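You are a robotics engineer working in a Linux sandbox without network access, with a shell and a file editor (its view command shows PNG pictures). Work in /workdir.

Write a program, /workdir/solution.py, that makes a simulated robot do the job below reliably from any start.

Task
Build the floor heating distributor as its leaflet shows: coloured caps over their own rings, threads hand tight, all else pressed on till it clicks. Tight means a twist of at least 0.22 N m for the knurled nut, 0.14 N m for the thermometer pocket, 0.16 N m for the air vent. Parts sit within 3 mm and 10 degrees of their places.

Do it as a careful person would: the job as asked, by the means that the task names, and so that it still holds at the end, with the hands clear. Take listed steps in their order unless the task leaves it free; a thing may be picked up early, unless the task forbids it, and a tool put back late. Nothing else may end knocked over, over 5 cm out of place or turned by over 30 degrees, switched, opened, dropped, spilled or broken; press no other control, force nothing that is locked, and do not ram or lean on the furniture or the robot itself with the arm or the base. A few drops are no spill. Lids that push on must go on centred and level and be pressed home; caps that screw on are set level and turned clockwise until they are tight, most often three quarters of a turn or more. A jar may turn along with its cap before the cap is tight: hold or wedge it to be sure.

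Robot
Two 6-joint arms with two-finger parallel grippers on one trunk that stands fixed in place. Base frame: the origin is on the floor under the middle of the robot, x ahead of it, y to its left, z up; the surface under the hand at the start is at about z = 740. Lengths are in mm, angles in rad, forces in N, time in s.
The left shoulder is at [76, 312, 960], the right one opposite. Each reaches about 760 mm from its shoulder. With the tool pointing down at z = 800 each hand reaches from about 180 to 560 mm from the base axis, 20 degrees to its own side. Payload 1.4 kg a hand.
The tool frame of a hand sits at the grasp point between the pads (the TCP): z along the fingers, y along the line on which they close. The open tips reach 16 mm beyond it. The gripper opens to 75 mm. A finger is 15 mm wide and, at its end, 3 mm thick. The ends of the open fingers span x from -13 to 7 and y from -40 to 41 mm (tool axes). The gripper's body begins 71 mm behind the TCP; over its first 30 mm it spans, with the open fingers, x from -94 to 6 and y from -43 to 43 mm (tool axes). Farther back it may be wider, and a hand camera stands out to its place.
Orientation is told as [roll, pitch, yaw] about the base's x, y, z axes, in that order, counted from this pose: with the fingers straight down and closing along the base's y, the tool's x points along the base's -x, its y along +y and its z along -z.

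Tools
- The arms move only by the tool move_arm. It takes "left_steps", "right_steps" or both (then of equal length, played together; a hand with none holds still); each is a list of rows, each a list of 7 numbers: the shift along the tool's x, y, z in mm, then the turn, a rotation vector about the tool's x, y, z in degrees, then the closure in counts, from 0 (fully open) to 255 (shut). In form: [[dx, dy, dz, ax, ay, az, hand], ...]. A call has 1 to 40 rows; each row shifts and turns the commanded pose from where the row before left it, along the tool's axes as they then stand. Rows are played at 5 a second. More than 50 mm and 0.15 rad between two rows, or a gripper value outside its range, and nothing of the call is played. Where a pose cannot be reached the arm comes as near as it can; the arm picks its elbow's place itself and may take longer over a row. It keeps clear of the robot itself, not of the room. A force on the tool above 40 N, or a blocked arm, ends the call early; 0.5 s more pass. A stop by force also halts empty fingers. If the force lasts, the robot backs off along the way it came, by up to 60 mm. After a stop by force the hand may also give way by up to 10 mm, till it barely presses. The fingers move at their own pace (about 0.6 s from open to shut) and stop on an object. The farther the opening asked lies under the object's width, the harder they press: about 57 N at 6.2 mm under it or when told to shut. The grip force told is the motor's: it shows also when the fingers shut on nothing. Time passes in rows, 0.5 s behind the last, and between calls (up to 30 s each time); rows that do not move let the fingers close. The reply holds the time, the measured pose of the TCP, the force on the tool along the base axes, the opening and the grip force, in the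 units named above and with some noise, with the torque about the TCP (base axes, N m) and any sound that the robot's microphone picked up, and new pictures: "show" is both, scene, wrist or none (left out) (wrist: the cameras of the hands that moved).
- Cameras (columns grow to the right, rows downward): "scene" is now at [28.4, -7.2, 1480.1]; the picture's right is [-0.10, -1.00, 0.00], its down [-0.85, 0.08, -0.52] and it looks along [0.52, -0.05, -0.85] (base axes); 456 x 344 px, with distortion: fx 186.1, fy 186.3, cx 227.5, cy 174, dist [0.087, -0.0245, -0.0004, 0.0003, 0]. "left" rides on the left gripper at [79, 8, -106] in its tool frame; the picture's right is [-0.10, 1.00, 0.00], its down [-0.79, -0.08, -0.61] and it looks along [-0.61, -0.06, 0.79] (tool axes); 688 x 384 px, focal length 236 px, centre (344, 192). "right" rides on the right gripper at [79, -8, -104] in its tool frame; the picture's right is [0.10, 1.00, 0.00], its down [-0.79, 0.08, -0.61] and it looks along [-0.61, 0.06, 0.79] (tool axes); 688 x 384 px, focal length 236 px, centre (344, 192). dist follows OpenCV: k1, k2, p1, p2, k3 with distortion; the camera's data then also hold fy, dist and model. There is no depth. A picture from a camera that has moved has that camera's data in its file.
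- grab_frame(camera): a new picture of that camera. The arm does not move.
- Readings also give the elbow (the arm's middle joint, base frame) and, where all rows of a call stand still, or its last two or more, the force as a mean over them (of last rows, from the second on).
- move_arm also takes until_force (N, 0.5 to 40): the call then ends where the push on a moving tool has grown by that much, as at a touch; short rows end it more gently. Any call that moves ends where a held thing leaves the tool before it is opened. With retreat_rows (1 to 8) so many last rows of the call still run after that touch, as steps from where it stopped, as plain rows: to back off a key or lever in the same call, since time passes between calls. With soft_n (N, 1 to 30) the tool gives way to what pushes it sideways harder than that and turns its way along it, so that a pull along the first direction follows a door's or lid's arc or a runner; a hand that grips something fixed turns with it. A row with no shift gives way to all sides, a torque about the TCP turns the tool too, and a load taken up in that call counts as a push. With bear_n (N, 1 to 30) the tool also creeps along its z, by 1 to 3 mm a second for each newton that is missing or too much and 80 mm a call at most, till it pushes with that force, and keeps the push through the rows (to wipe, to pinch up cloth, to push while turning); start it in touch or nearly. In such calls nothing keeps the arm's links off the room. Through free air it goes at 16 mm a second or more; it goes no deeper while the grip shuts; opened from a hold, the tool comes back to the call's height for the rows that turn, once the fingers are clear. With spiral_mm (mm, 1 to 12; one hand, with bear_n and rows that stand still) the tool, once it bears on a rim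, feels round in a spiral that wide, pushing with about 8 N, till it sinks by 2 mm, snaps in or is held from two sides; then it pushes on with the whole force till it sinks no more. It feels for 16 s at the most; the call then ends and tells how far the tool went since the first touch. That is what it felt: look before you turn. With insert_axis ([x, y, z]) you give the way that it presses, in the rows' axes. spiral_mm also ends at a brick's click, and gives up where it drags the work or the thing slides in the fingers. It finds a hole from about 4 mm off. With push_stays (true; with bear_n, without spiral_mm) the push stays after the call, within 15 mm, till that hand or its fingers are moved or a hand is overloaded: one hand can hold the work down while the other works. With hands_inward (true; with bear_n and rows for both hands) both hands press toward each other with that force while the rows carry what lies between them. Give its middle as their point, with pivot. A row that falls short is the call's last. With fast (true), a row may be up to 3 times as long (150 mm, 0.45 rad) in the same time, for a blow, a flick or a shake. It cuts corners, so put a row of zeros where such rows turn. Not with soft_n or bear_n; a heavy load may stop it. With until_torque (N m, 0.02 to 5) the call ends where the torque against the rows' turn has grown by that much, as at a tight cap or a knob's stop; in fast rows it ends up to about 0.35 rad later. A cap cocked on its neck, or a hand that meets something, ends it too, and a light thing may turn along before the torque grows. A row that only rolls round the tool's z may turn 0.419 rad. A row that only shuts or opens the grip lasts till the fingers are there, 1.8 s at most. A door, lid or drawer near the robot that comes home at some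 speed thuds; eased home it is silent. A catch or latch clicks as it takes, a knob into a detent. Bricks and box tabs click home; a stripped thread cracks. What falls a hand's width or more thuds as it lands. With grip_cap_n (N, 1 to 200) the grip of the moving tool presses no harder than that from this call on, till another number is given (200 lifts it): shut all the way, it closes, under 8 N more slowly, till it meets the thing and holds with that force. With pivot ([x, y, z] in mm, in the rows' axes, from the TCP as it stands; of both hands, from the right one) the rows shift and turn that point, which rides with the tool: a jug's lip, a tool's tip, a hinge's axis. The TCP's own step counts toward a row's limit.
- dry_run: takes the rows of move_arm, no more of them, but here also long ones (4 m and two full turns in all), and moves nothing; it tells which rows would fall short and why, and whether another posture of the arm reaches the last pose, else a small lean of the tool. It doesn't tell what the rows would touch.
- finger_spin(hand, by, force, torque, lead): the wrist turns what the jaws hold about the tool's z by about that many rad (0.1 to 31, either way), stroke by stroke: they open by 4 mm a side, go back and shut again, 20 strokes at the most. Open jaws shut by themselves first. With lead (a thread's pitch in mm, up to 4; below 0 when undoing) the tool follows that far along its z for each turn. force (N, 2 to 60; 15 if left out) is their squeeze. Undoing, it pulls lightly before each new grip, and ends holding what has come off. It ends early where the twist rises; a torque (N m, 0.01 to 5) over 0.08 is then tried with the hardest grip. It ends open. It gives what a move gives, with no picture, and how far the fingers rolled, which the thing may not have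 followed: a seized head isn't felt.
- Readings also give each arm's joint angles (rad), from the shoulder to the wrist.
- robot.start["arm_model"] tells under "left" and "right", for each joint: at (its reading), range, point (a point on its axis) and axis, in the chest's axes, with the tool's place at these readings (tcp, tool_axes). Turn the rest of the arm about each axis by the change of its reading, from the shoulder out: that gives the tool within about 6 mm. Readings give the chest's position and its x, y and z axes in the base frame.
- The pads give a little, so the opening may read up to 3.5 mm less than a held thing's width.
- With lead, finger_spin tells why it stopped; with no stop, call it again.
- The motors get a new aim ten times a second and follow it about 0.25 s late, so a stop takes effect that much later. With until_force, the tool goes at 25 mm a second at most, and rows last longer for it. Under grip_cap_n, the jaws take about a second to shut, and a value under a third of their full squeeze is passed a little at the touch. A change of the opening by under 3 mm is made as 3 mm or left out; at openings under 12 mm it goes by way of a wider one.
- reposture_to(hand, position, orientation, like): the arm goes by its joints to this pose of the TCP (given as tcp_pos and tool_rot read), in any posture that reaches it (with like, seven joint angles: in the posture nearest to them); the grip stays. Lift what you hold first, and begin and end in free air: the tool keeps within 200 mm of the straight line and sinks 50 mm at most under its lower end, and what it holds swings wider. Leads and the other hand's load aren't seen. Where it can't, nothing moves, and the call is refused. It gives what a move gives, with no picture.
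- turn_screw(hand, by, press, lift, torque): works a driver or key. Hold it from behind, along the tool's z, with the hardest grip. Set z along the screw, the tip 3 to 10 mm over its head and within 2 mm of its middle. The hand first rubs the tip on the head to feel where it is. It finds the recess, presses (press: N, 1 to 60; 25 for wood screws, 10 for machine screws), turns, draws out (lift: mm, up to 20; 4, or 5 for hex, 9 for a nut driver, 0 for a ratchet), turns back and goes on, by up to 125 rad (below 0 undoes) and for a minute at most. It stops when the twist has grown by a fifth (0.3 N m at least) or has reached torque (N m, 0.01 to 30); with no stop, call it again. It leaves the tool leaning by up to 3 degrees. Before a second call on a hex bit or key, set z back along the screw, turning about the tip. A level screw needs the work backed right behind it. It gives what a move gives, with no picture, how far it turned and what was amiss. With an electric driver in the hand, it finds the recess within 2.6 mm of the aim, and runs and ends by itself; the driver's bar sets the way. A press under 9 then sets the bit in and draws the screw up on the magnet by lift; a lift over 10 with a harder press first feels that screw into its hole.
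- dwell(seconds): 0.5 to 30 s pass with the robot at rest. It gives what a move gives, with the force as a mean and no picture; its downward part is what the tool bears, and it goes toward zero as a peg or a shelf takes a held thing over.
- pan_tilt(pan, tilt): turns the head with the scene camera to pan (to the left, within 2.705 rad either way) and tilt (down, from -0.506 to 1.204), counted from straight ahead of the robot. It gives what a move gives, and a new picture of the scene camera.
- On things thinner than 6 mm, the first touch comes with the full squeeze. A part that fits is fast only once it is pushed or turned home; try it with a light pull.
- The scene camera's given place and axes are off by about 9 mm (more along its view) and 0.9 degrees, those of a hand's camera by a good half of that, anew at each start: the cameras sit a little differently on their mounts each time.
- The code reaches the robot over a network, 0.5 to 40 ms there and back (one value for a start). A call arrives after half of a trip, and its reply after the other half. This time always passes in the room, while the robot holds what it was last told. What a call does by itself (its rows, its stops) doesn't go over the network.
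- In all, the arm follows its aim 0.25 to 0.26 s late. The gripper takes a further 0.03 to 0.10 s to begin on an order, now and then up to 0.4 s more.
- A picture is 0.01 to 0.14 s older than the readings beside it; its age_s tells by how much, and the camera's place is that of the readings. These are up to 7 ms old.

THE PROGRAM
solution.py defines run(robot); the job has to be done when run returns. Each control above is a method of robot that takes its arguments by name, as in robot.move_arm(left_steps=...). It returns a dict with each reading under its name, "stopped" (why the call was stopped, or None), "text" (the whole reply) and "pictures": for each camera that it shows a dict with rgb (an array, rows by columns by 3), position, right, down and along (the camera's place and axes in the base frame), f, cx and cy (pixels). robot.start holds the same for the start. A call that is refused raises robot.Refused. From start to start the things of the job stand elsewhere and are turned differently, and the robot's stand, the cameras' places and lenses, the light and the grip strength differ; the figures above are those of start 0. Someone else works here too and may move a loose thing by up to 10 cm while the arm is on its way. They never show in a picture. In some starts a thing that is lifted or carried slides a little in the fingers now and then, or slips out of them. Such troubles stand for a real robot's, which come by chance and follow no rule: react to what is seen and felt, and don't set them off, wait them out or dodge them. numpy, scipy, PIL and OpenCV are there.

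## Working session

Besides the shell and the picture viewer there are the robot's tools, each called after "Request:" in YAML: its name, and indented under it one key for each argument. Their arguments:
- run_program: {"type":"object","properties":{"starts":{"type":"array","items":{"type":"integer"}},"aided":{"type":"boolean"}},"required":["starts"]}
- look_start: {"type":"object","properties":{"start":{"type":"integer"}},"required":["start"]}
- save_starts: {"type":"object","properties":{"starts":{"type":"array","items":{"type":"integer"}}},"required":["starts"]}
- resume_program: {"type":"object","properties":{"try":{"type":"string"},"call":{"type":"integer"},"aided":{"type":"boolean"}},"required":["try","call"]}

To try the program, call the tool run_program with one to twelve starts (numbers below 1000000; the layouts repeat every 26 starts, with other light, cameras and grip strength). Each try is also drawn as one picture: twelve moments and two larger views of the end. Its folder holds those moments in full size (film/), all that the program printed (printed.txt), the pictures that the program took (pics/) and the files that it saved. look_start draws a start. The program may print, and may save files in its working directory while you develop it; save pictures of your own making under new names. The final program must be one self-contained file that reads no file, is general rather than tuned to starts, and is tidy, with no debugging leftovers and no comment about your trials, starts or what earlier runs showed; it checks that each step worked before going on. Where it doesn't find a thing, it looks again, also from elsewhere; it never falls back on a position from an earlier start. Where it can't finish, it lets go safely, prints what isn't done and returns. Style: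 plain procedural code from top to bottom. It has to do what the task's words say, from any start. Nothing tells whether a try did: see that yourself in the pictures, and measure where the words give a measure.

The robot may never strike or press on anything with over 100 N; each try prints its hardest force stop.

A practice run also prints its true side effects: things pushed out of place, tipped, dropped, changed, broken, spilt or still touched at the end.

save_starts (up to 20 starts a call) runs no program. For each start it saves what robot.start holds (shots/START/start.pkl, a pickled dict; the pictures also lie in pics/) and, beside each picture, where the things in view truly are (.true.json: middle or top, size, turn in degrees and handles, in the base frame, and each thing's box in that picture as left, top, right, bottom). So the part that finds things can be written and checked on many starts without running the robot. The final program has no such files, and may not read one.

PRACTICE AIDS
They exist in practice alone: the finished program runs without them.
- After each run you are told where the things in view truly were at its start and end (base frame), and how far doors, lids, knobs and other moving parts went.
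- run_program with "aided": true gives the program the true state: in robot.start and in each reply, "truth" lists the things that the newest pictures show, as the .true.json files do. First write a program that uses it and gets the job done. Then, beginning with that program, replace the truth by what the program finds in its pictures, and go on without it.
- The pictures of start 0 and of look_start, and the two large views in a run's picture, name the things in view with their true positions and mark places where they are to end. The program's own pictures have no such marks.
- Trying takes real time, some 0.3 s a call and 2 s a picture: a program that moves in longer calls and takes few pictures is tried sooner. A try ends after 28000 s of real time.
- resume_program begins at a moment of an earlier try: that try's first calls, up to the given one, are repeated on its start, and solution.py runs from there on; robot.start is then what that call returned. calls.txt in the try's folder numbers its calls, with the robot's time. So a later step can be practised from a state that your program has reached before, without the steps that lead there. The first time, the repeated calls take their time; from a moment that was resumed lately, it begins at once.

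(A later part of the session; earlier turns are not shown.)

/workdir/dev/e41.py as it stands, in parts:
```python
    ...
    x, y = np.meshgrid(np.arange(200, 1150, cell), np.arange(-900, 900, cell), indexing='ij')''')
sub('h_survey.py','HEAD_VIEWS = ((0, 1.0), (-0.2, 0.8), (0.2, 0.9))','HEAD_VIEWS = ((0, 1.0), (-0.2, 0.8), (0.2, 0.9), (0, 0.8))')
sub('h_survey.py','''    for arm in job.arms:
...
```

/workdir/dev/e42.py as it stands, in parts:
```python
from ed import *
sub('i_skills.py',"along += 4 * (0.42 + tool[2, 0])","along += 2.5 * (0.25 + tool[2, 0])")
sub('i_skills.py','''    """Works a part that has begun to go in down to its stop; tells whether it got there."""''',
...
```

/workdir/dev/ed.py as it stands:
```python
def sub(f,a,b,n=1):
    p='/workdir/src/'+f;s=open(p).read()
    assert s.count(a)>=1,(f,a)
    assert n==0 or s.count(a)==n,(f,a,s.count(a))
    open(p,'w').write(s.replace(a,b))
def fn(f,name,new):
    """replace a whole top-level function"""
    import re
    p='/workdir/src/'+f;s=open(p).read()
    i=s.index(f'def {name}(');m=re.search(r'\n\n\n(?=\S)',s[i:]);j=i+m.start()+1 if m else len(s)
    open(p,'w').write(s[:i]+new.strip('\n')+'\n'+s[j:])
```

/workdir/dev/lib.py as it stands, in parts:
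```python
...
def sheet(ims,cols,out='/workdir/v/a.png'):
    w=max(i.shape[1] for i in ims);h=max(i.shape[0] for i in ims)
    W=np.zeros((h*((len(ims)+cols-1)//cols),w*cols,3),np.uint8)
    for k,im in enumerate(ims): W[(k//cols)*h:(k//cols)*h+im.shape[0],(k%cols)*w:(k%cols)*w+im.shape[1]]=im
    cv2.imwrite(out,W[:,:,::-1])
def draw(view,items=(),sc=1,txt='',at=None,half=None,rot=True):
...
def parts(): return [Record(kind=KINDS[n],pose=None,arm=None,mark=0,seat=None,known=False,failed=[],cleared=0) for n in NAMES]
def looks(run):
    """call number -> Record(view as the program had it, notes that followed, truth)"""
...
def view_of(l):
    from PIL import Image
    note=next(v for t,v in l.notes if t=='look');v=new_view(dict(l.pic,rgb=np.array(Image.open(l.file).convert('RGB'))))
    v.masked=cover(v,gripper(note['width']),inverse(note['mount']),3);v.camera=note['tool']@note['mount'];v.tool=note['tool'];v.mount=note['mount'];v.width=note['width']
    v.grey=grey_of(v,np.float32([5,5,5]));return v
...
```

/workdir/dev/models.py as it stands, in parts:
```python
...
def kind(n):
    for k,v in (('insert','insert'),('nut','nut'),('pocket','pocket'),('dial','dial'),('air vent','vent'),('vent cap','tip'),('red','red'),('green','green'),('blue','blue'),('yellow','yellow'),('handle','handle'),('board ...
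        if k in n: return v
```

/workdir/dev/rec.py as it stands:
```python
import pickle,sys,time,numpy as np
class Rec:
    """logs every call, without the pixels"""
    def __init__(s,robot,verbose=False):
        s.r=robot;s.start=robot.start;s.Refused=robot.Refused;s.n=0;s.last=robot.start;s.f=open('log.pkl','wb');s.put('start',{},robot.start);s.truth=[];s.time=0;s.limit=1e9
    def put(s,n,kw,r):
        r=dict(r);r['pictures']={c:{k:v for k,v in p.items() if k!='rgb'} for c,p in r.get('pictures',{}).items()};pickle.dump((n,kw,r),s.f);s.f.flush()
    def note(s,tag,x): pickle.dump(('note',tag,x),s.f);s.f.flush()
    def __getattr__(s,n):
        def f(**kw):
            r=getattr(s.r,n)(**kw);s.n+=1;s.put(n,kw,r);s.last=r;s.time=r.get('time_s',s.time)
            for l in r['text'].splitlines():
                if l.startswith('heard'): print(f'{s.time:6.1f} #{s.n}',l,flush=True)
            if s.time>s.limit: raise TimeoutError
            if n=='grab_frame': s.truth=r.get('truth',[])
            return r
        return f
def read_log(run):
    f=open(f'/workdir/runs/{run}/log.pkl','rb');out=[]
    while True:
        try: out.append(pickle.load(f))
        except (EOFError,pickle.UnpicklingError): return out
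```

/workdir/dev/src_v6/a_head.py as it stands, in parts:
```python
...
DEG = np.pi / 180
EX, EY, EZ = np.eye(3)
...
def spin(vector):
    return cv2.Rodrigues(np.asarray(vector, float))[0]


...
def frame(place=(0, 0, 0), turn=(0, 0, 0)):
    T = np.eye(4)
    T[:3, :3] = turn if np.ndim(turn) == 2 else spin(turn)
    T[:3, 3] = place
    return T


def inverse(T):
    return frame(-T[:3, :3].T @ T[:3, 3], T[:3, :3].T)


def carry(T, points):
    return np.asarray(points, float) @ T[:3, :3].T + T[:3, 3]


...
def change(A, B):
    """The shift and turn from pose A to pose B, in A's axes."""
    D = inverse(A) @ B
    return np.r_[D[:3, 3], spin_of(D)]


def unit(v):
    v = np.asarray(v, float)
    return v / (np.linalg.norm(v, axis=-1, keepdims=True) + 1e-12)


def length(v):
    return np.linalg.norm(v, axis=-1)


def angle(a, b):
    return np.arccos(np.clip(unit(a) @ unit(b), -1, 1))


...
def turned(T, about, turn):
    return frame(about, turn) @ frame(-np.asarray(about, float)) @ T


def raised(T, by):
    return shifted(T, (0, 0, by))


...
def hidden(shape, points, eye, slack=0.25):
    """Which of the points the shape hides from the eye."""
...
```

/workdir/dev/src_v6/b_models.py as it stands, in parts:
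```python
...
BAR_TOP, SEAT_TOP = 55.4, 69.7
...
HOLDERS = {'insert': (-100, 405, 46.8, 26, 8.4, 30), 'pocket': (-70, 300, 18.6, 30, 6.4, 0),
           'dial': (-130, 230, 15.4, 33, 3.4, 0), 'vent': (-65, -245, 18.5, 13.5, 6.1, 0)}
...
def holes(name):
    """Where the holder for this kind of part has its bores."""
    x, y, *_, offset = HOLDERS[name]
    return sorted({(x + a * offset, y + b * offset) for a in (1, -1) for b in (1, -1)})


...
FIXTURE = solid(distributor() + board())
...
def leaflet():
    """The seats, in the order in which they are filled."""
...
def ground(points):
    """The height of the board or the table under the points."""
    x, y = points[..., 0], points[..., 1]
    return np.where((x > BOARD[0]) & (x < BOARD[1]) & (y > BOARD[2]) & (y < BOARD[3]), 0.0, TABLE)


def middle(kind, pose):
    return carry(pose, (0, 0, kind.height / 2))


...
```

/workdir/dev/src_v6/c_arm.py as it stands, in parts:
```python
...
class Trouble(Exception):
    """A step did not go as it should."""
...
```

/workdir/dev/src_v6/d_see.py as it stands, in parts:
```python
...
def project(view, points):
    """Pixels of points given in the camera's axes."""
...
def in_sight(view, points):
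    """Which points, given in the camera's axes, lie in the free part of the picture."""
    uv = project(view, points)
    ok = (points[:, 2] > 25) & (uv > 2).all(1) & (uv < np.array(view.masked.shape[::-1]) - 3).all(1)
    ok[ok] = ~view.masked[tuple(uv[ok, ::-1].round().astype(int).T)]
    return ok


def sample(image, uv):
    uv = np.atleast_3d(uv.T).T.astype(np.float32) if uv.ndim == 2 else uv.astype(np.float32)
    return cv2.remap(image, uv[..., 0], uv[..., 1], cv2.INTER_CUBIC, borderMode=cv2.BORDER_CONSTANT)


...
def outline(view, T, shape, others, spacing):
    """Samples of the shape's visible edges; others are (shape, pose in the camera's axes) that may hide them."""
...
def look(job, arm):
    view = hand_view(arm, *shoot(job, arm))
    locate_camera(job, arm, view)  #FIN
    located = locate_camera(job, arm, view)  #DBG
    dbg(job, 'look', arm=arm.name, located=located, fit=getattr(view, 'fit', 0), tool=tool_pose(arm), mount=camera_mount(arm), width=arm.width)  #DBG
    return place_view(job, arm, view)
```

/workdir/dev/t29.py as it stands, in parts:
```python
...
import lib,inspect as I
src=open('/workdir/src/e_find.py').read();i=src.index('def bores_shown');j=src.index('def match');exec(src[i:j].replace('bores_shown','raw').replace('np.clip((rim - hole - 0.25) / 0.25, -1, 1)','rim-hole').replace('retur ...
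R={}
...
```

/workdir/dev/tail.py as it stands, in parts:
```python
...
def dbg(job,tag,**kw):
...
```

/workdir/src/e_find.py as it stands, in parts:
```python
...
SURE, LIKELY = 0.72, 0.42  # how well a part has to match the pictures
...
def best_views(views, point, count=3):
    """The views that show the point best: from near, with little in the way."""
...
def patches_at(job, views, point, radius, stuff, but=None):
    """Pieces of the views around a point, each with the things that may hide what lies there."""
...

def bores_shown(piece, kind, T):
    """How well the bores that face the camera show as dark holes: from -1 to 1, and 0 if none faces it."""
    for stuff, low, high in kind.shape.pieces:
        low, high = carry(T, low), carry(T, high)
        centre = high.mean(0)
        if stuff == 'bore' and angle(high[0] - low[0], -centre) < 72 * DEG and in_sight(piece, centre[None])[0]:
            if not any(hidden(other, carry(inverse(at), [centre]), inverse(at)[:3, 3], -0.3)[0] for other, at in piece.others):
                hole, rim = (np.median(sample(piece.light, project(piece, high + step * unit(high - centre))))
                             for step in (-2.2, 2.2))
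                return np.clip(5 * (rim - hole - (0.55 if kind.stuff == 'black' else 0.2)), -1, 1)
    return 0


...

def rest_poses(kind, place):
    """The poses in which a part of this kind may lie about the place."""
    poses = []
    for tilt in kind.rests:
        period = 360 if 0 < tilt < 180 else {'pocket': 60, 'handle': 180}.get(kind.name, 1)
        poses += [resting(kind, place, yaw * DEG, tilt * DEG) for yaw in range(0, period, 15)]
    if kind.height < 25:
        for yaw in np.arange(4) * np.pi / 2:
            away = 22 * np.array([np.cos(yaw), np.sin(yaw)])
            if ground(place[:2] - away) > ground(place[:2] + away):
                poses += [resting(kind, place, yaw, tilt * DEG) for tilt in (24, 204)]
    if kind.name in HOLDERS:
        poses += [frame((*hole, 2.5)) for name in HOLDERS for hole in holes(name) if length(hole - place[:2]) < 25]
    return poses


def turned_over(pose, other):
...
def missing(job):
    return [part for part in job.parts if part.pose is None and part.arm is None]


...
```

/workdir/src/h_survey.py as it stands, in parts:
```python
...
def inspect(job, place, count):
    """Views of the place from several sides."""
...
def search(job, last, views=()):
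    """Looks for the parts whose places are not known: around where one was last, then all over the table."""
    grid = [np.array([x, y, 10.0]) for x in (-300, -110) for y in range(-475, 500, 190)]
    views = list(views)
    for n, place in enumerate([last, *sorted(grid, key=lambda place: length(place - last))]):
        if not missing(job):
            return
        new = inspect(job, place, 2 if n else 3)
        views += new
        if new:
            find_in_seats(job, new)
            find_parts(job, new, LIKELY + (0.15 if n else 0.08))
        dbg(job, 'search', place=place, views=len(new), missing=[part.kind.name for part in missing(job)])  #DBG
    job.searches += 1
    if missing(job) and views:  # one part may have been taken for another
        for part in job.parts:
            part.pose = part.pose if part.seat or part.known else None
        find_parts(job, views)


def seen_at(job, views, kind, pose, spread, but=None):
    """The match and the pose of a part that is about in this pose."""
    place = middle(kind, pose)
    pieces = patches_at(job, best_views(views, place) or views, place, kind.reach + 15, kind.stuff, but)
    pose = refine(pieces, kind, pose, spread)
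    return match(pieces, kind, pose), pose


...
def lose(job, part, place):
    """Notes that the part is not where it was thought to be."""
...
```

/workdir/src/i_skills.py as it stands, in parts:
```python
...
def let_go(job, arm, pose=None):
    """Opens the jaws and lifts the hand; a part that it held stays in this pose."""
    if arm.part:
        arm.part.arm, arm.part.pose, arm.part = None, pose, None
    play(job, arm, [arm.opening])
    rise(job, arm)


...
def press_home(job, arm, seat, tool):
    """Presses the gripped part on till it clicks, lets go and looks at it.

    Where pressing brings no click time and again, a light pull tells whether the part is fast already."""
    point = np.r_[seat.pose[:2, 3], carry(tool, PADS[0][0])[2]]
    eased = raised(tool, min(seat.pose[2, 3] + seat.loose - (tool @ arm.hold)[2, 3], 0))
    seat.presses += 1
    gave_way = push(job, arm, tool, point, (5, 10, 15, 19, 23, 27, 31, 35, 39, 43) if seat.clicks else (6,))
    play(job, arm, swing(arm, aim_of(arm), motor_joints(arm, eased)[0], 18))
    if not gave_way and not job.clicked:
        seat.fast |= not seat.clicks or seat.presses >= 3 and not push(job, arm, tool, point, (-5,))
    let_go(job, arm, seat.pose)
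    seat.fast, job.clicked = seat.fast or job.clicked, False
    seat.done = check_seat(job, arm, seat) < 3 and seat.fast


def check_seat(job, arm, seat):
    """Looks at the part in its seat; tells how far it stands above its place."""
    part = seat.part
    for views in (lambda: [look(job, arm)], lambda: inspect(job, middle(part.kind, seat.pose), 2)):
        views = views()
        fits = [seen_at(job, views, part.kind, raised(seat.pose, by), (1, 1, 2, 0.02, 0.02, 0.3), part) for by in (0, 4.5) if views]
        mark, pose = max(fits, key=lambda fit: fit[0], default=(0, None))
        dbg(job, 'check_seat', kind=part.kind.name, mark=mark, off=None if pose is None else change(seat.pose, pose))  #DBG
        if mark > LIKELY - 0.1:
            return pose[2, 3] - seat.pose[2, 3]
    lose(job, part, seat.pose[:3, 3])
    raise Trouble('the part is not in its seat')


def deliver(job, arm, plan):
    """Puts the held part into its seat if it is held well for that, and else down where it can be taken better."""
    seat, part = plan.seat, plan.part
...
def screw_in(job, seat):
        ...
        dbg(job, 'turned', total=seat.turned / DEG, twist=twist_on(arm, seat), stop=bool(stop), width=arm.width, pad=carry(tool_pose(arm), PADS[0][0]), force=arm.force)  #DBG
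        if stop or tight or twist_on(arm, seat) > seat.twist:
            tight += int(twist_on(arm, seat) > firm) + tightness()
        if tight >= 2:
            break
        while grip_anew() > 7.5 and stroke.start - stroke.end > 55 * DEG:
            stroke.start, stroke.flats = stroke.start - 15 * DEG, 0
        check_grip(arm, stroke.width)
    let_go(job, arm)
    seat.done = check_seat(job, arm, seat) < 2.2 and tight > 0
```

```bash
cd /workdir/dev; cat > /tmp/e.py <<'EOF'
from ed import *
fn('b_models.py','resting','''
def grounded(kind, pose):
    """The pose, raised or lowered till the part touches what is under it."""
    corners, (x, y, _) = carry(pose, kind.corners), middle(kind, pose)
    return raised(pose, ((BAR_TOP if abs(x) < 20 and abs(y) < 185 else ground(corners)) - corners[:, 2]).max())


def resting(kind, place, yaw, tilt):
    """The pose of a part that rests with its middle over the place and its top tilted toward the yaw."""
    return grounded(kind, frame((*place[:2], 0), spin(yaw * EZ) @ spin(tilt * EY)) @ frame((0, 0, -kind.height / 2)))
''')
fn('e_find.py','rest_poses','''
def rest_poses(kind, place):
    """The poses in which a part of this kind may lie about the place: level, tipped over the board's edge, or in a holder."""
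    level = []
    for tilt in kind.rests:
        period = 360 if 0 < tilt < 180 else {'pocket': 60, 'handle': 180}.get(kind.name, 1)
        level += [resting(kind, place, yaw * DEG, tilt * DEG) for yaw in range(0, period, 15)]
    poses = list(level)
    for away, pose in product((EX, -EX, EY, -EY), level):
        if ground(place - 22 * away) > ground(place + 22 * away):
            lean = 24 * DEG if abs(pose[2, 2]) > 0.9 else 15 * DEG
            poses.append(grounded(kind, turned(pose, middle(kind, pose), lean * np.cross(EZ, away))))
    if kind.name in HOLDERS:
        poses += [frame((*hole, 2.5)) for name in HOLDERS for hole in holes(name) if length(hole - place[:2]) < 25]
    return poses
''')
fn('e_find.py','bores_shown','''
def in_the_open(piece, points):
    """Which points, given in the camera's axes, are in sight with nothing before them."""
    ok = in_sight(piece, points)
    for shape, pose in piece.others:
        ok &= ~hidden(shape, carry(inverse(pose), points), inverse(pose)[:3, 3], -0.3)
    return ok


def bores_shown(piece, kind, T):
    """How well the bores that face the camera show as dark holes: from -1 to 1, and 0 if none faces it."""
    for stuff, low, high in kind.shape.pieces:
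        low, high = carry(T, low), carry(T, high)
        centre = high.mean(0)
        if stuff == 'bore' and angle(high[0] - low[0], -centre) < 72 * DEG and in_the_open(piece, centre[None])[0]:
            hole, rim = (np.median(sample(piece.light, project(piece, high + step * unit(high - centre))))
                         for step in (-2.2, 2.2))
            return np.clip(5 * (rim - hole - (0.55 if kind.stuff == 'black' else 0.2)), -1, 1)
    return 0
''')
fn('h_survey.py','find_in_seats','''
def brass_covered(job, views, seat):
    """Whether the brass that bears a nut or the dial is out of sight, as under that part: from -1 to 1, and 0 if the views can't tell."""
    centre, brass = np.r_[seat.pose[:2, 3], SEAT_TOP - 1.2], []
    for piece in patches_at(job, views, centre, 15, 'brass', seat.part):
        toward = np.r_[unit((piece.camera[:3, 3] - centre)[:2]), 0]
        ring = carry(inverse(piece.camera), [centre + 10 * spin(turn * EZ) @ toward for turn in np.linspace(-0.8, 0.8, 9)])
        brass += list(sample(piece.tint, project(piece, ring))[0, in_the_open(piece, ring - 7 * unit(ring))])
    return 1 - 2 * np.mean(brass) if len(brass) > 4 else 0


def seen_in_seat(job, views, seat, rises, spread):
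    """The best match and pose of a part in the seat, about so much above its place.

    A steel part stands out little from the bar, so it is also known by what it covers."""
    fits = [seen_at(job, views, seat.kind, raised(seat.pose, by), spread, seat.part) for by in rises]
    mark, pose = max(fits, key=lambda fit: fit[0])
    return mark + (0.18 * brass_covered(job, views, seat) if seat.kind.stuff == 'steel' else 0), pose


def find_in_seats(job, views):
    """Looks whether the part that is due has fallen onto its seat."""
    seat = next(seat for seat in job.seats if not seat.done)
    for part in [part for part in missing(job) if part.kind is seat.kind and seat.part is None][:1]:
        rises = np.linspace(seat.loose, seat.mouth - seat.pose[2, 3], 4)
        mark, pose = seen_in_seat(job, views, seat, rises, (1, 1, 3, 0.05, 0.05, 0.05))
        if mark > LIKELY + 0.15:
            part.pose = pose
            if pose[2, 3] < seat.pose[2, 3] + seat.loose + 2:
                part.seat, seat.part = seat, part
''')
fn('i_skills.py','check_seat','''
def check_seat(job, arm, seat):
    """Looks at the part in its seat; tells how far it stands above its place.

    Where no picture shows it, a part that has clicked home or turned tight is taken to be in its place."""
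    for views in (lambda: [look(job, arm)], lambda: inspect(job, middle(seat.kind, seat.pose), 2)):
        views = views()
        mark, pose = seen_in_seat(job, views, seat, (0, 4.5), (1, 1, 2, 0.02, 0.02, 0.3)) if views else (0, None)
        dbg(job, 'check_seat', kind=seat.kind.name, mark=mark, off=None if pose is None else change(seat.pose, pose))  #DBG
        if mark > LIKELY - 0.1:
            return pose[2, 3] - seat.pose[2, 3]
    if seat.fast and (seat.clicks or seat.twist):
        return 0
    lose(job, seat.part, seat.pose[:3, 3])
    raise Trouble('the part is not in its seat')
''')
sub('i_skills.py','''    let_go(job, arm)
    seat.done = check_seat(job, arm, seat) < 2.2 and tight > 0''','''    let_go(job, arm)
    seat.fast = tight > 0
    seat.done = check_seat(job, arm, seat) < 2.2 and seat.fast''')
EOF
PYTHONPATH=. python3 /tmp/e.py; cat > q4.py <<'EOF'
"""marks of occupied and empty seats in the dev runs' views"""
from lib import *
import collections
D=collections.defaultdict(list)
for run in sorted(os.path.basename(os.path.dirname(f)) for f in glob.glob(f'/workdir/runs/{sys.argv[1]}_*/log.pkl')):
    job=Record(parts=parts(),seats=leaflet());k=0
    done=sorted(x[2]['call'] for x in read_log(run) if x[0]=='note' and x[1]=='done')
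    for n,l in looks(run).items():
        tags=[t for t,_ in l.notes]
        if 'look' not in tags: continue
        k=sum(d<n for d in done)
        if k>=17 or 'see_hold' in tags: continue
        v=view_of(l)
        for j,(p,s) in enumerate(zip(job.parts,job.seats)): p.pose=s.pose if j<k else None;s.part=None
        seat=job.seats[k]
        if 'check_seat' in tags:
            if seat.kind.stuff=='steel':
                D[seat.kind.name,'full'].append((seen_in_seat(job,[v],seat,(0,4.5),(1,1,2,.02,.02,.3))[0],brass_covered(job,[v],seat),run,n))
            k+=1
            job.parts[k-1].pose=seat.pose
            if k>=17: continue
            seat=job.seats[k]
        elif seat.twist and 'grasp' not in tags and 'see_again' not in tags: continue
        if best_views([v],seat.pose[:3,3]+20*EZ) and length(v.camera[:3,3]-seat.pose[:3,3])<380:
            D[seat.kind.name,'empty'].append((seen_in_seat(job,[v],seat,np.linspace(seat.loose,seat.mouth-seat.pose[2,3],4),(1,1,3,.05,.05,.05))[0],brass_covered(job,[v],seat),run,n))
for key in sorted(D):
    a=np.array([x[:2] for x in D[key]]);w=sorted(D[key],reverse=key[1]=='empty')[:3]
    print(key,len(a),np.percentile(a[:,0],[0,2,50,90,98,100]),'cover',np.percentile(a[:,1],[0,2,10,50,90,98,100]) if key[0] in('nut','dial') else '',[(x[2][9:],x[3]) for x in w])
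EOF
(OMP_NUM_THREADS=1 python3 q4.py 025 > /tmp/q4a.txt 2>&1 & OMP_NUM_THREADS=1 python3 q4.py 021 > /tmp/q4b.txt 2>&1; wait); cat /tmp/q4a.txt /tmp/q4b.txt
```

```text
('blue', 'empty') 17 [0.03 0.04 0.12 0.2  0.27 0.29] cover  [('48', 711), ('50', 603), ('43', 688)]
('dial', 'empty') 7 [-0.03 -0.03  0.06  0.24  0.29  0.31] cover [-1.13 -1.12 -1.06 -1.   -0.56 -0.04  0.09] [('50', 799), ('43', 919), ('50', 802)]
('dial', 'full') 14 [0.48 0.49 0.71 0.8  0.84 0.86] cover [1.   1.   1.   1.   1.01 1.02 1.03] [('48', 977), ('48', 979), ('62', 989)]
('green', 'empty') 15 [0.07 0.07 0.13 0.17 0.18 0.18] cover  [('64', 599), ('65', 728), ('62', 673)]
('handle', 'empty') 3 [0.14 0.14 0.17 0.27 0.29 0.3 ] cover  [('75', 1002), ('75', 1000), ('75', 896)]
('insert', 'empty') 112 [0.07 0.1  0.28 0.33 0.35 0.4 ] cover  [('48', 73), ('77', 19), ('43', 23)]
('nut', 'empty') 130 [-0.18 -0.12 -0.04  0.06  0.12  0.23] cover [-1.01 -1.   -1.   -1.   -1.   -1.   -0.99] [('64', 387), ('50', 235), ('50', 188)]
('nut', 'full') 153 [0.39 0.45 0.64 0.79 0.88 0.93] cover [-0.11  0.76  0.89  1.    1.    1.    1.  ] [('72', 292), ('64', 384), ('72', 251)]
('red', 'empty') 37 [0.11 0.12 0.2  0.3  0.36 0.4 ] cover  [('70', 462), ('50', 527), ('50', 470)]
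('tip', 'empty') 12 [0.09 0.09 0.14 0.26 0.33 0.34] cover  [('77', 927), ('48', 986), ('62', 996)]
('vent', 'empty') 8 [0.12 0.12 0.15 0.22 0.24 0.24] cover  [('70', 670), ('72', 827), ('75', 621)]
('yellow', 'empty') 16 [0.04 0.04 0.12 0.14 0.23 0.26] cover  [('43', 637), ('64', 572), ('77', 598)]
('blue', 'empty') 16 [0.07 0.07 0.12 0.18 0.28 0.32] cover  [('41', 646), ('40', 628), ('47', 604)]
('dial', 'empty') 8 [0.02 0.02 0.16 0.73 0.75 0.76] cover [-1.03 -1.03 -1.01 -0.58  1.    1.    1.  ] [('47', 841), ('37', 773), ('39', 816)]
('dial', 'full') 13 [0.48 0.49 0.67 0.8  0.83 0.84] cover [0.72 0.79 1.   1.   1.   1.   1.  ] [('47', 839), ('36', 947), ('37', 771)]
('green', 'empty') 17 [0.06 0.07 0.14 0.2  0.31 0.35] cover  [('42', 693), ('36', 625), ('46', 581)]
('handle', 'empty') 5 [0.12 0.13 0.16 0.23 0.27 0.28] cover  [('44', 877), ('44', 887), ('44', 889)]
('insert', 'empty') 110 [0.06 0.13 0.28 0.33 0.39 0.39] cover  [('42', 173), ('42', 181), ('42', 171)]
('nut', 'empty') 115 [-0.16 -0.14 -0.03  0.06  0.11  0.4 ] cover [-1.  -1.  -1.  -1.  -1.  -0.9  1. ] [('39', 449), ('47', 354), ('39', 263)]
('nut', 'full') 141 [0.26 0.4  0.66 0.83 0.89 0.93] cover [0.54 0.72 0.99 1.   1.   1.   1.  ] [('39', 449), ('37', 394), ('47', 167)]
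('red', 'empty') 32 [0.12 0.14 0.21 0.28 0.32 0.36] cover  [('38', 430), ('41', 495), ('36', 514)]
('tip', 'empty') 9 [0.09 0.09 0.15 0.26 0.27 0.27] cover  [('37', 771), ('36', 954), ('40', 893)]
('vent', 'empty') 11 [0.   0.02 0.21 0.29 0.3  0.31] cover  [('39', 723), ('38', 624), ('37', 602)]
('yellow', 'empty') 13 [0.05 0.06 0.12 0.16 0.18 0.18] cover  [('36', 599), ('47', 554), ('45', 566)]
```

Request:
save_starts:
  starts: [1000,1001,1002,1003,1004,1005,1006,1007,1008,1009,1010,1011,1012,1013,1015,1018,1019,1020,1021,1023]

```text
shots/1000: start.pkl, pics/000_scene.true.json, pics/000_right.true.json, pics/000_left.true.json
shots/1001: start.pkl, pics/000_scene.true.json, pics/000_right.true.json, pics/000_left.true.json
shots/1002: start.pkl, pics/000_scene.true.json, pics/000_right.true.json, pics/000_left.true.json
shots/1003: start.pkl, pics/000_scene.true.json, pics/000_right.true.json, pics/000_left.true.json
shots/1004: start.pkl, pics/000_scene.true.json, pics/000_right.true.json, pics/000_left.true.json
shots/1005: start.pkl, pics/000_scene.true.json, pics/000_right.true.json, pics/000_left.true.json
shots/1006: start.pkl, pics/000_scene.true.json, pics/000_right.true.json, pics/000_left.true.json
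shots/1007: start.pkl, pics/000_scene.true.json, pics/000_right.true.json, pics/000_left.true.json
shots/1008: start.pkl, pics/000_scene.true.json, pics/000_right.true.json, pics/000_left.true.json
shots/1009: start.pkl, pics/000_scene.true.json, pics/000_right.true.json, pics/000_left.true.json
shots/1010: start.pkl, pics/000_scene.true.json, pics/000_right.true.json, pics/000_left.true.json
shots/1011: start.pkl, pics/000_scene.true.json, pics/000_right.true.json, pics/000_left.true.json
shots/1012: start.pkl, pics/000_scene.true.json, pics/000_right.true.json, pics/000_left.true.json
shots/1013: start.pkl, pics/000_scene.true.json, pics/000_right.true.json, pics/000_left.true.json
shots/1015: start.pkl, pics/000_scene.true.json, pics/000_right.true.json, pics/000_left.true.json
shots/1018: start.pkl, pics/000_scene.true.json, pics/000_right.true.json, pics/000_left.true.json
shots/1019: start.pkl, pics/000_scene.true.json, pics/000_right.true.json, pics/000_left.true.json
shots/1020: start.pkl, pics/000_scene.true.json, pics/000_right.true.json, pics/000_left.true.json
shots/1021: start.pkl, pics/000_scene.true.json, pics/000_right.true.json, pics/000_left.true.json
shots/1023: start.pkl, pics/000_scene.true.json, pics/000_right.true.json, pics/000_left.true.json
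```

```bash
cd /workdir/dev; grep -n "#44[0-9] \|#45[0-5] " ../runs/021_start39/out.txt | cut -c1-200; grep -h "#84[01] \|#839 " ../runs/021_start47/out.txt | cut -c1-120;  grep -h "#77[135] " ../runs/021_start37/out.txt | cut -c1-120; grep -h "#81[2-8] " ../runs/021_start39/out.txt | cut -c1-120; python3 - <<'EOF'
from lib import *
L=looks('021_start39');ims=[]
for n in (263,449,451):
    if n in L:
        l=L[n];v=view_of(l);print(n,[(t,x.get('located'),x.get('fit')) for t,x in l.notes if t=='look'])
        ims.append(draw(v,[(outline(v,inverse(v.camera),FIXTURE,(),4).uv,(255,0,0))],2,str(n)))
sheet(ims,1)
EOF
```

```text
219: 837.2 #440 turned total=603.13 twist=0.07 stop=False width=33.00 pad=[  0.44 -30.49  69.3 ] force=[-4.7 -2.6  0.4]
220: 845.3 #442 turned total=680.62 twist=0.15 stop=False width=31.70 pad=[ -9.01 -28.74  63.59] force=[-5.1 -2.3  0.5]
221: 853.4 #444 turned total=757.70 twist=0.17 stop=False width=31.70 pad=[ -8.01 -27.87  63.79] force=[-3.2 -1.9 -0.1]
223: 857.9 #445 trouble text=the jaws closed to 27 mm on a part of 34 mm
224: 860.6 #447 stroke arm=right start=65.00 end=-15.00 tool=[ -6.1 -31.   78.2]t144h0 gain=-0.26
225: 863.2 #449 check_seat kind=nut mark=0.08 off=[-0.62  2.34  3.1   0.01  0.   -0.19] TRUE-EST=[-1.  0.  1.] t0 y-135.0
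226: 869.9 #453 check_seat kind=nut mark=0.47 off=[0.05 0.16 0.69 0.   0.   0.02] TRUE-EST=[-1.  0.  1.] t0 y-135.0
1644.6 #839 check_seat kind=dial mark=0.31 off=[ 1.59  0.09  1.44  0.01 -0.03 -0.21] TRUE-EST=[-1.   0.   1.6] t0 y17.0
1565.4 #771 check_seat kind=dial mark=0.30 off=[ 1.16 -0.02  1.51  0.01 -0.02  0.08] TRUE-EST=[50.   0.   1.6] t1 y89.0
1571.4 #775 check_seat kind=dial mark=0.52 off=[ 0.65  0.32  0.5   0.02 -0.01  0.03] TRUE-EST=[50.   0.   1.6] t1 y89.0
1571.4 #775 done kind=dial
1571.4 #775 grasp kind=tip arm=right cost=0.74 awkward=0.05 makeshift=False tool=[-154.8 -185.1   19.6]t144h23 width=16.
1520.3 #812 feel height=49.40 foot=[-0.93  0.13 50.74] force=[ 0.2 -0.2  0.4]
1521.3 #813 feel height=47.80 foot=[-0.4   0.03 49.62] force=[-4.9 -0.7  2.7]
1524.0 #816 check_seat kind=vent mark=0.84 off=[-0.32 -0.16  4.37 -0.    0.02  0.07] TRUE-EST=[-1.   0.   4.7] t0 y168.0
1524.0 #816 stroke arm=right start=75.00 end=-10.00 tool=[  -8.3 -155.    85.9]t120h0 gain=0.31
1526.9 #818 check_seat kind=vent mark=0.88 off=[-0.46 -0.44  4.32 -0.01  0.02  0.11] TRUE-EST=[-1.   0.   4.7] t0 y168.0
263 [('look', True, np.float64(0.36822461221577085))]
449 [('look', False, np.float64(0.13482771492663487))]
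451 [('look', True, np.float64(0.4559545213842175))]
```

View /workdir/v/a.png

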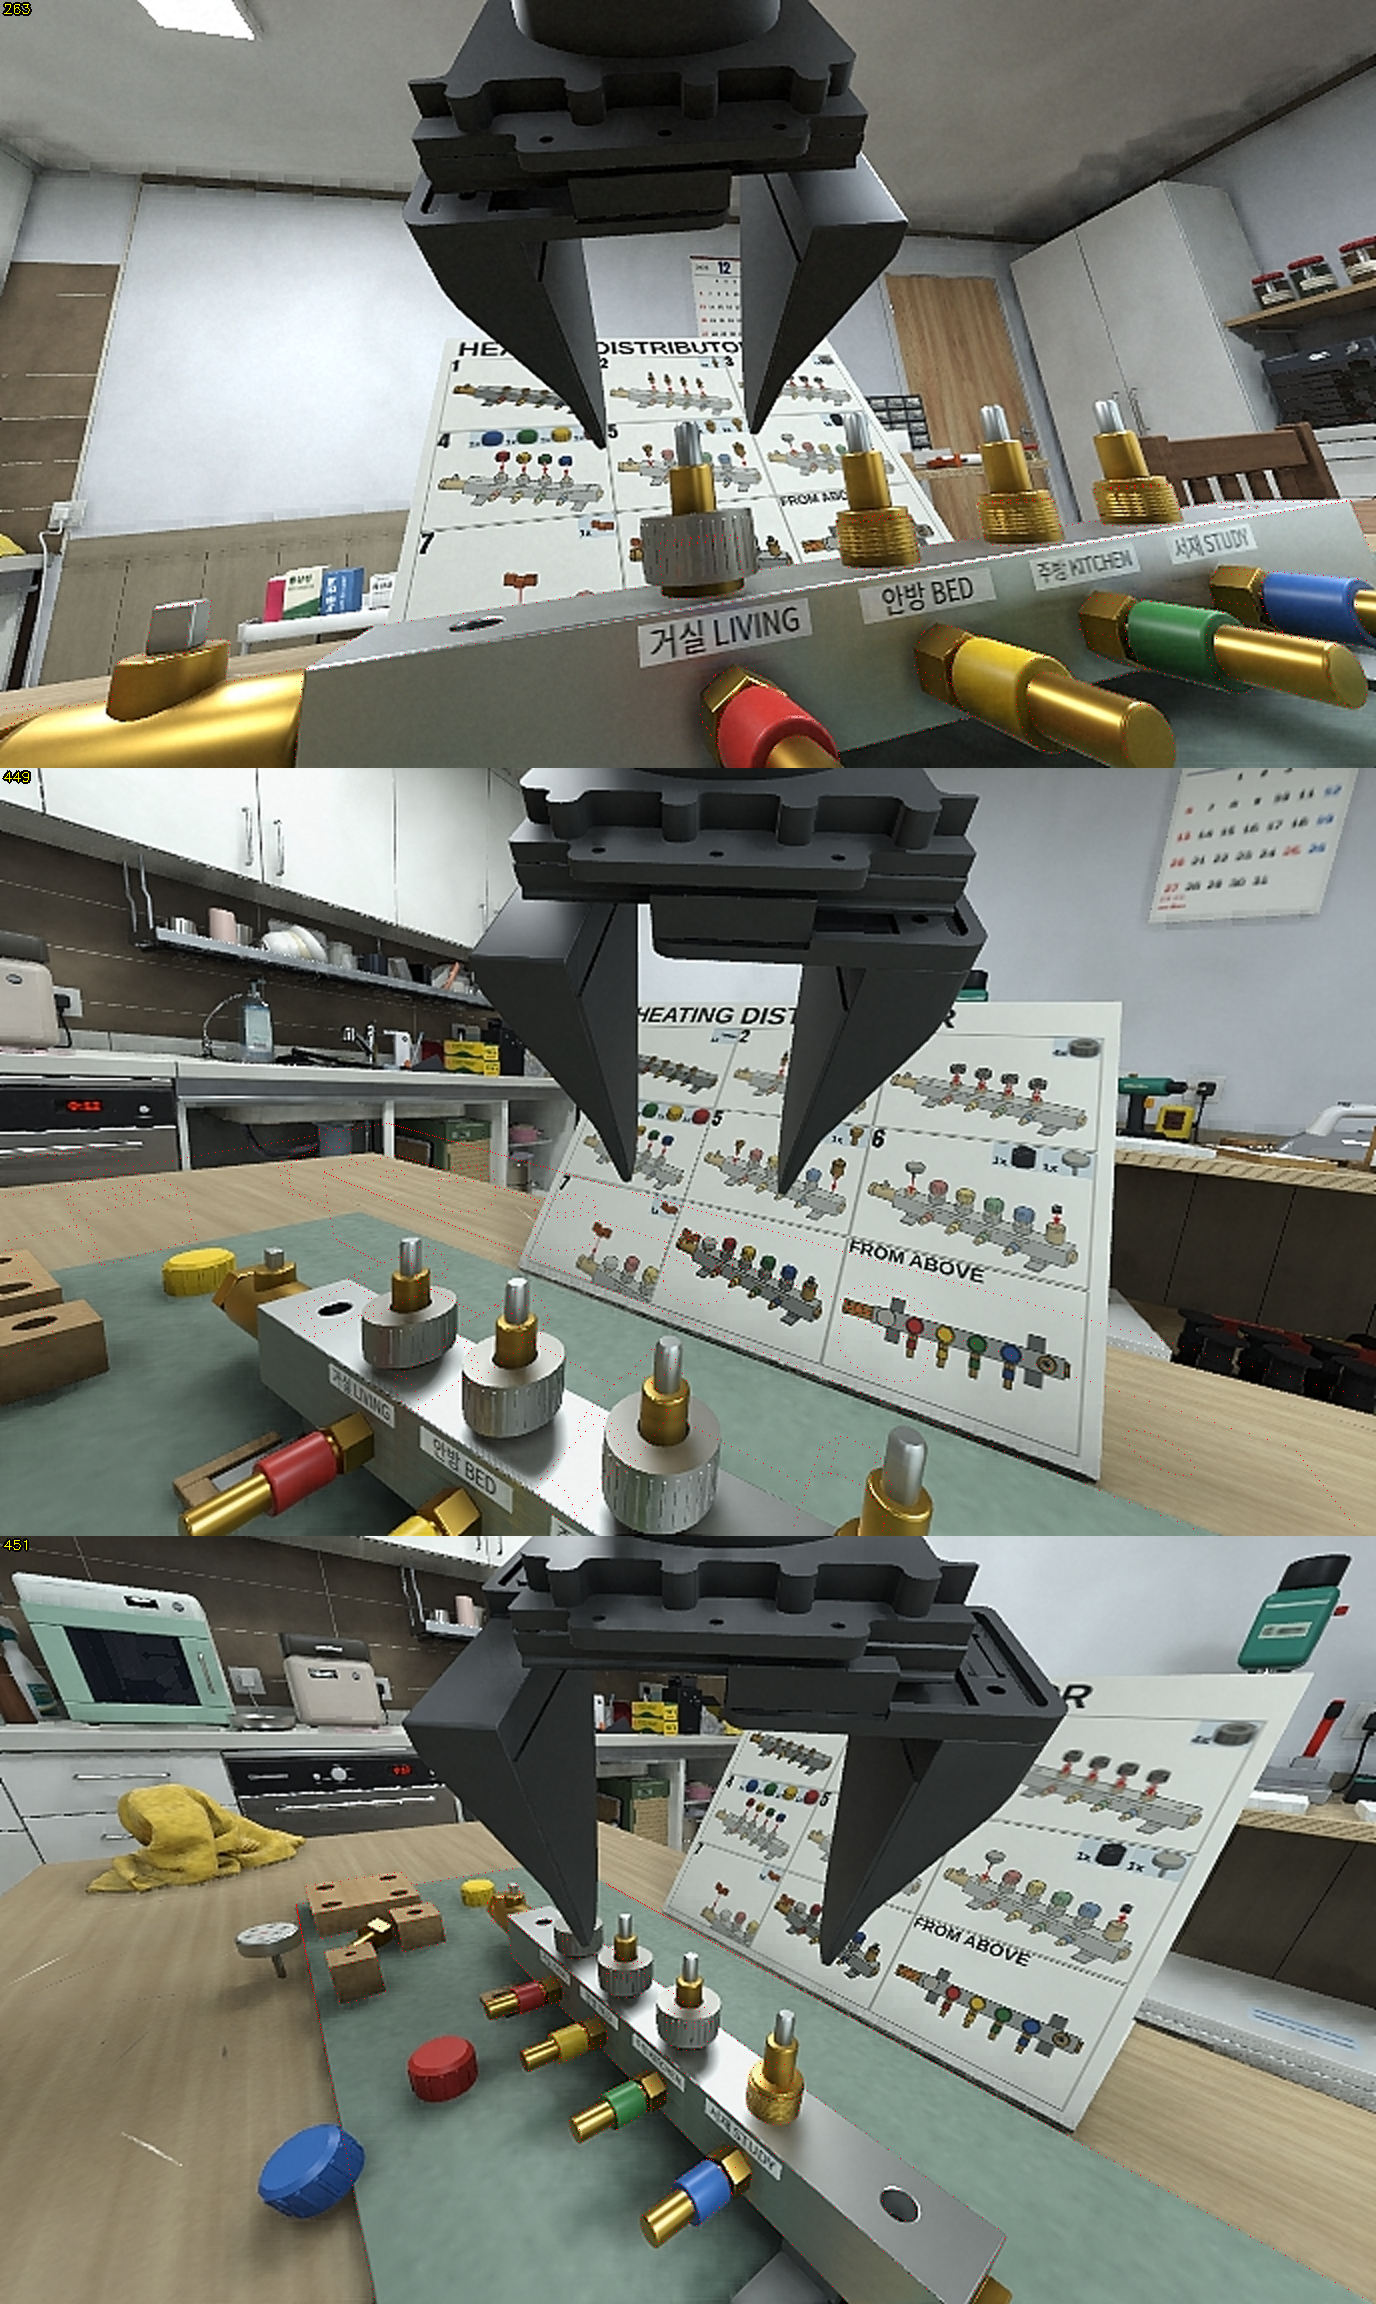

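```bash
cd /workdir; ls; ls dev src; wc -l src/*.py
```

```text
dev
pics
runs
shots
solution.py
src
start0
v
dev:
__pycache__
all.pkl
arm.py
ba.pkl
base.py
build.py
cal1.pkl
cal10.pkl
cal11.pkl
cal2.pkl
cal3.pkl
cal4.pkl
cal5.pkl
cal6.pkl
cal7.pkl
cal8.pkl
cal9.pkl
calls.py
cam.py
cams.pkl
close.pkl
col.pkl
data.py
e40.py
e41.py
e42.py
ed.py
ends.py
ex.py
f1.py
f2.py
f3.py
f4.py
fake.py
final_v1.py
found0.pkl
found1.pkl
found10.pkl
found11.pkl
found2.pkl
found3.pkl
found4.pkl
found5.pkl
found6.pkl
found7.pkl
found8.pkl
found9.pkl
g1.py
geo.py
gt.pkl
kin0.py
lib.py
mkdata.py
models.py
mont.py
mounts.pkl
o1
o2
p1.py
p10.py
p11.py
p12.py
p13.py
p14.py
p15.py
p16.py
p2.py
p3.py
p4.py
p5.py
p6.py
p7.py
p8.py
p9.py
probe.npy
q.py
q1.py
q2.py
q3.py
q4.py
rec.py
redo.py
sheet.py
src_v1
src_v2
src_v3
src_v4
src_v5
src_v6
sub.py
summ.py
survey.pkl
sv
t1.py
t10.py
t11.py
t12.py
t13.py
t14.py
t15.py
t16.py
t17.py
t18.py
t19.py
t2.py
t20.py
t21.py
t22.py
t23.py
t24.py
t25.py
t26.py
t27.py
t28.py
t29.py
t3.py
t30.py
t31.py
t32.py
t33.py
t34.py
t4.py
t5.py
t6.py
t7.py
t8.py
t9.py
t9b.py
tail.py
x1.py
x2.py

src:
a_head.py
b_models.py
c_arm.py
d_see.py
e_find.py
f_plan.py
g_move.py
h_survey.py
i_skills.py
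j_run.py
   145 src/a_head.py
   124 src/b_models.py
   241 src/c_arm.py
   274 src/d_see.py
   271 src/e_find.py
   261 src/f_plan.py
    92 src/g_move.py
   215 src/h_survey.py
   335 src/i_skills.py
   123 src/j_run.py
  2081 total
```

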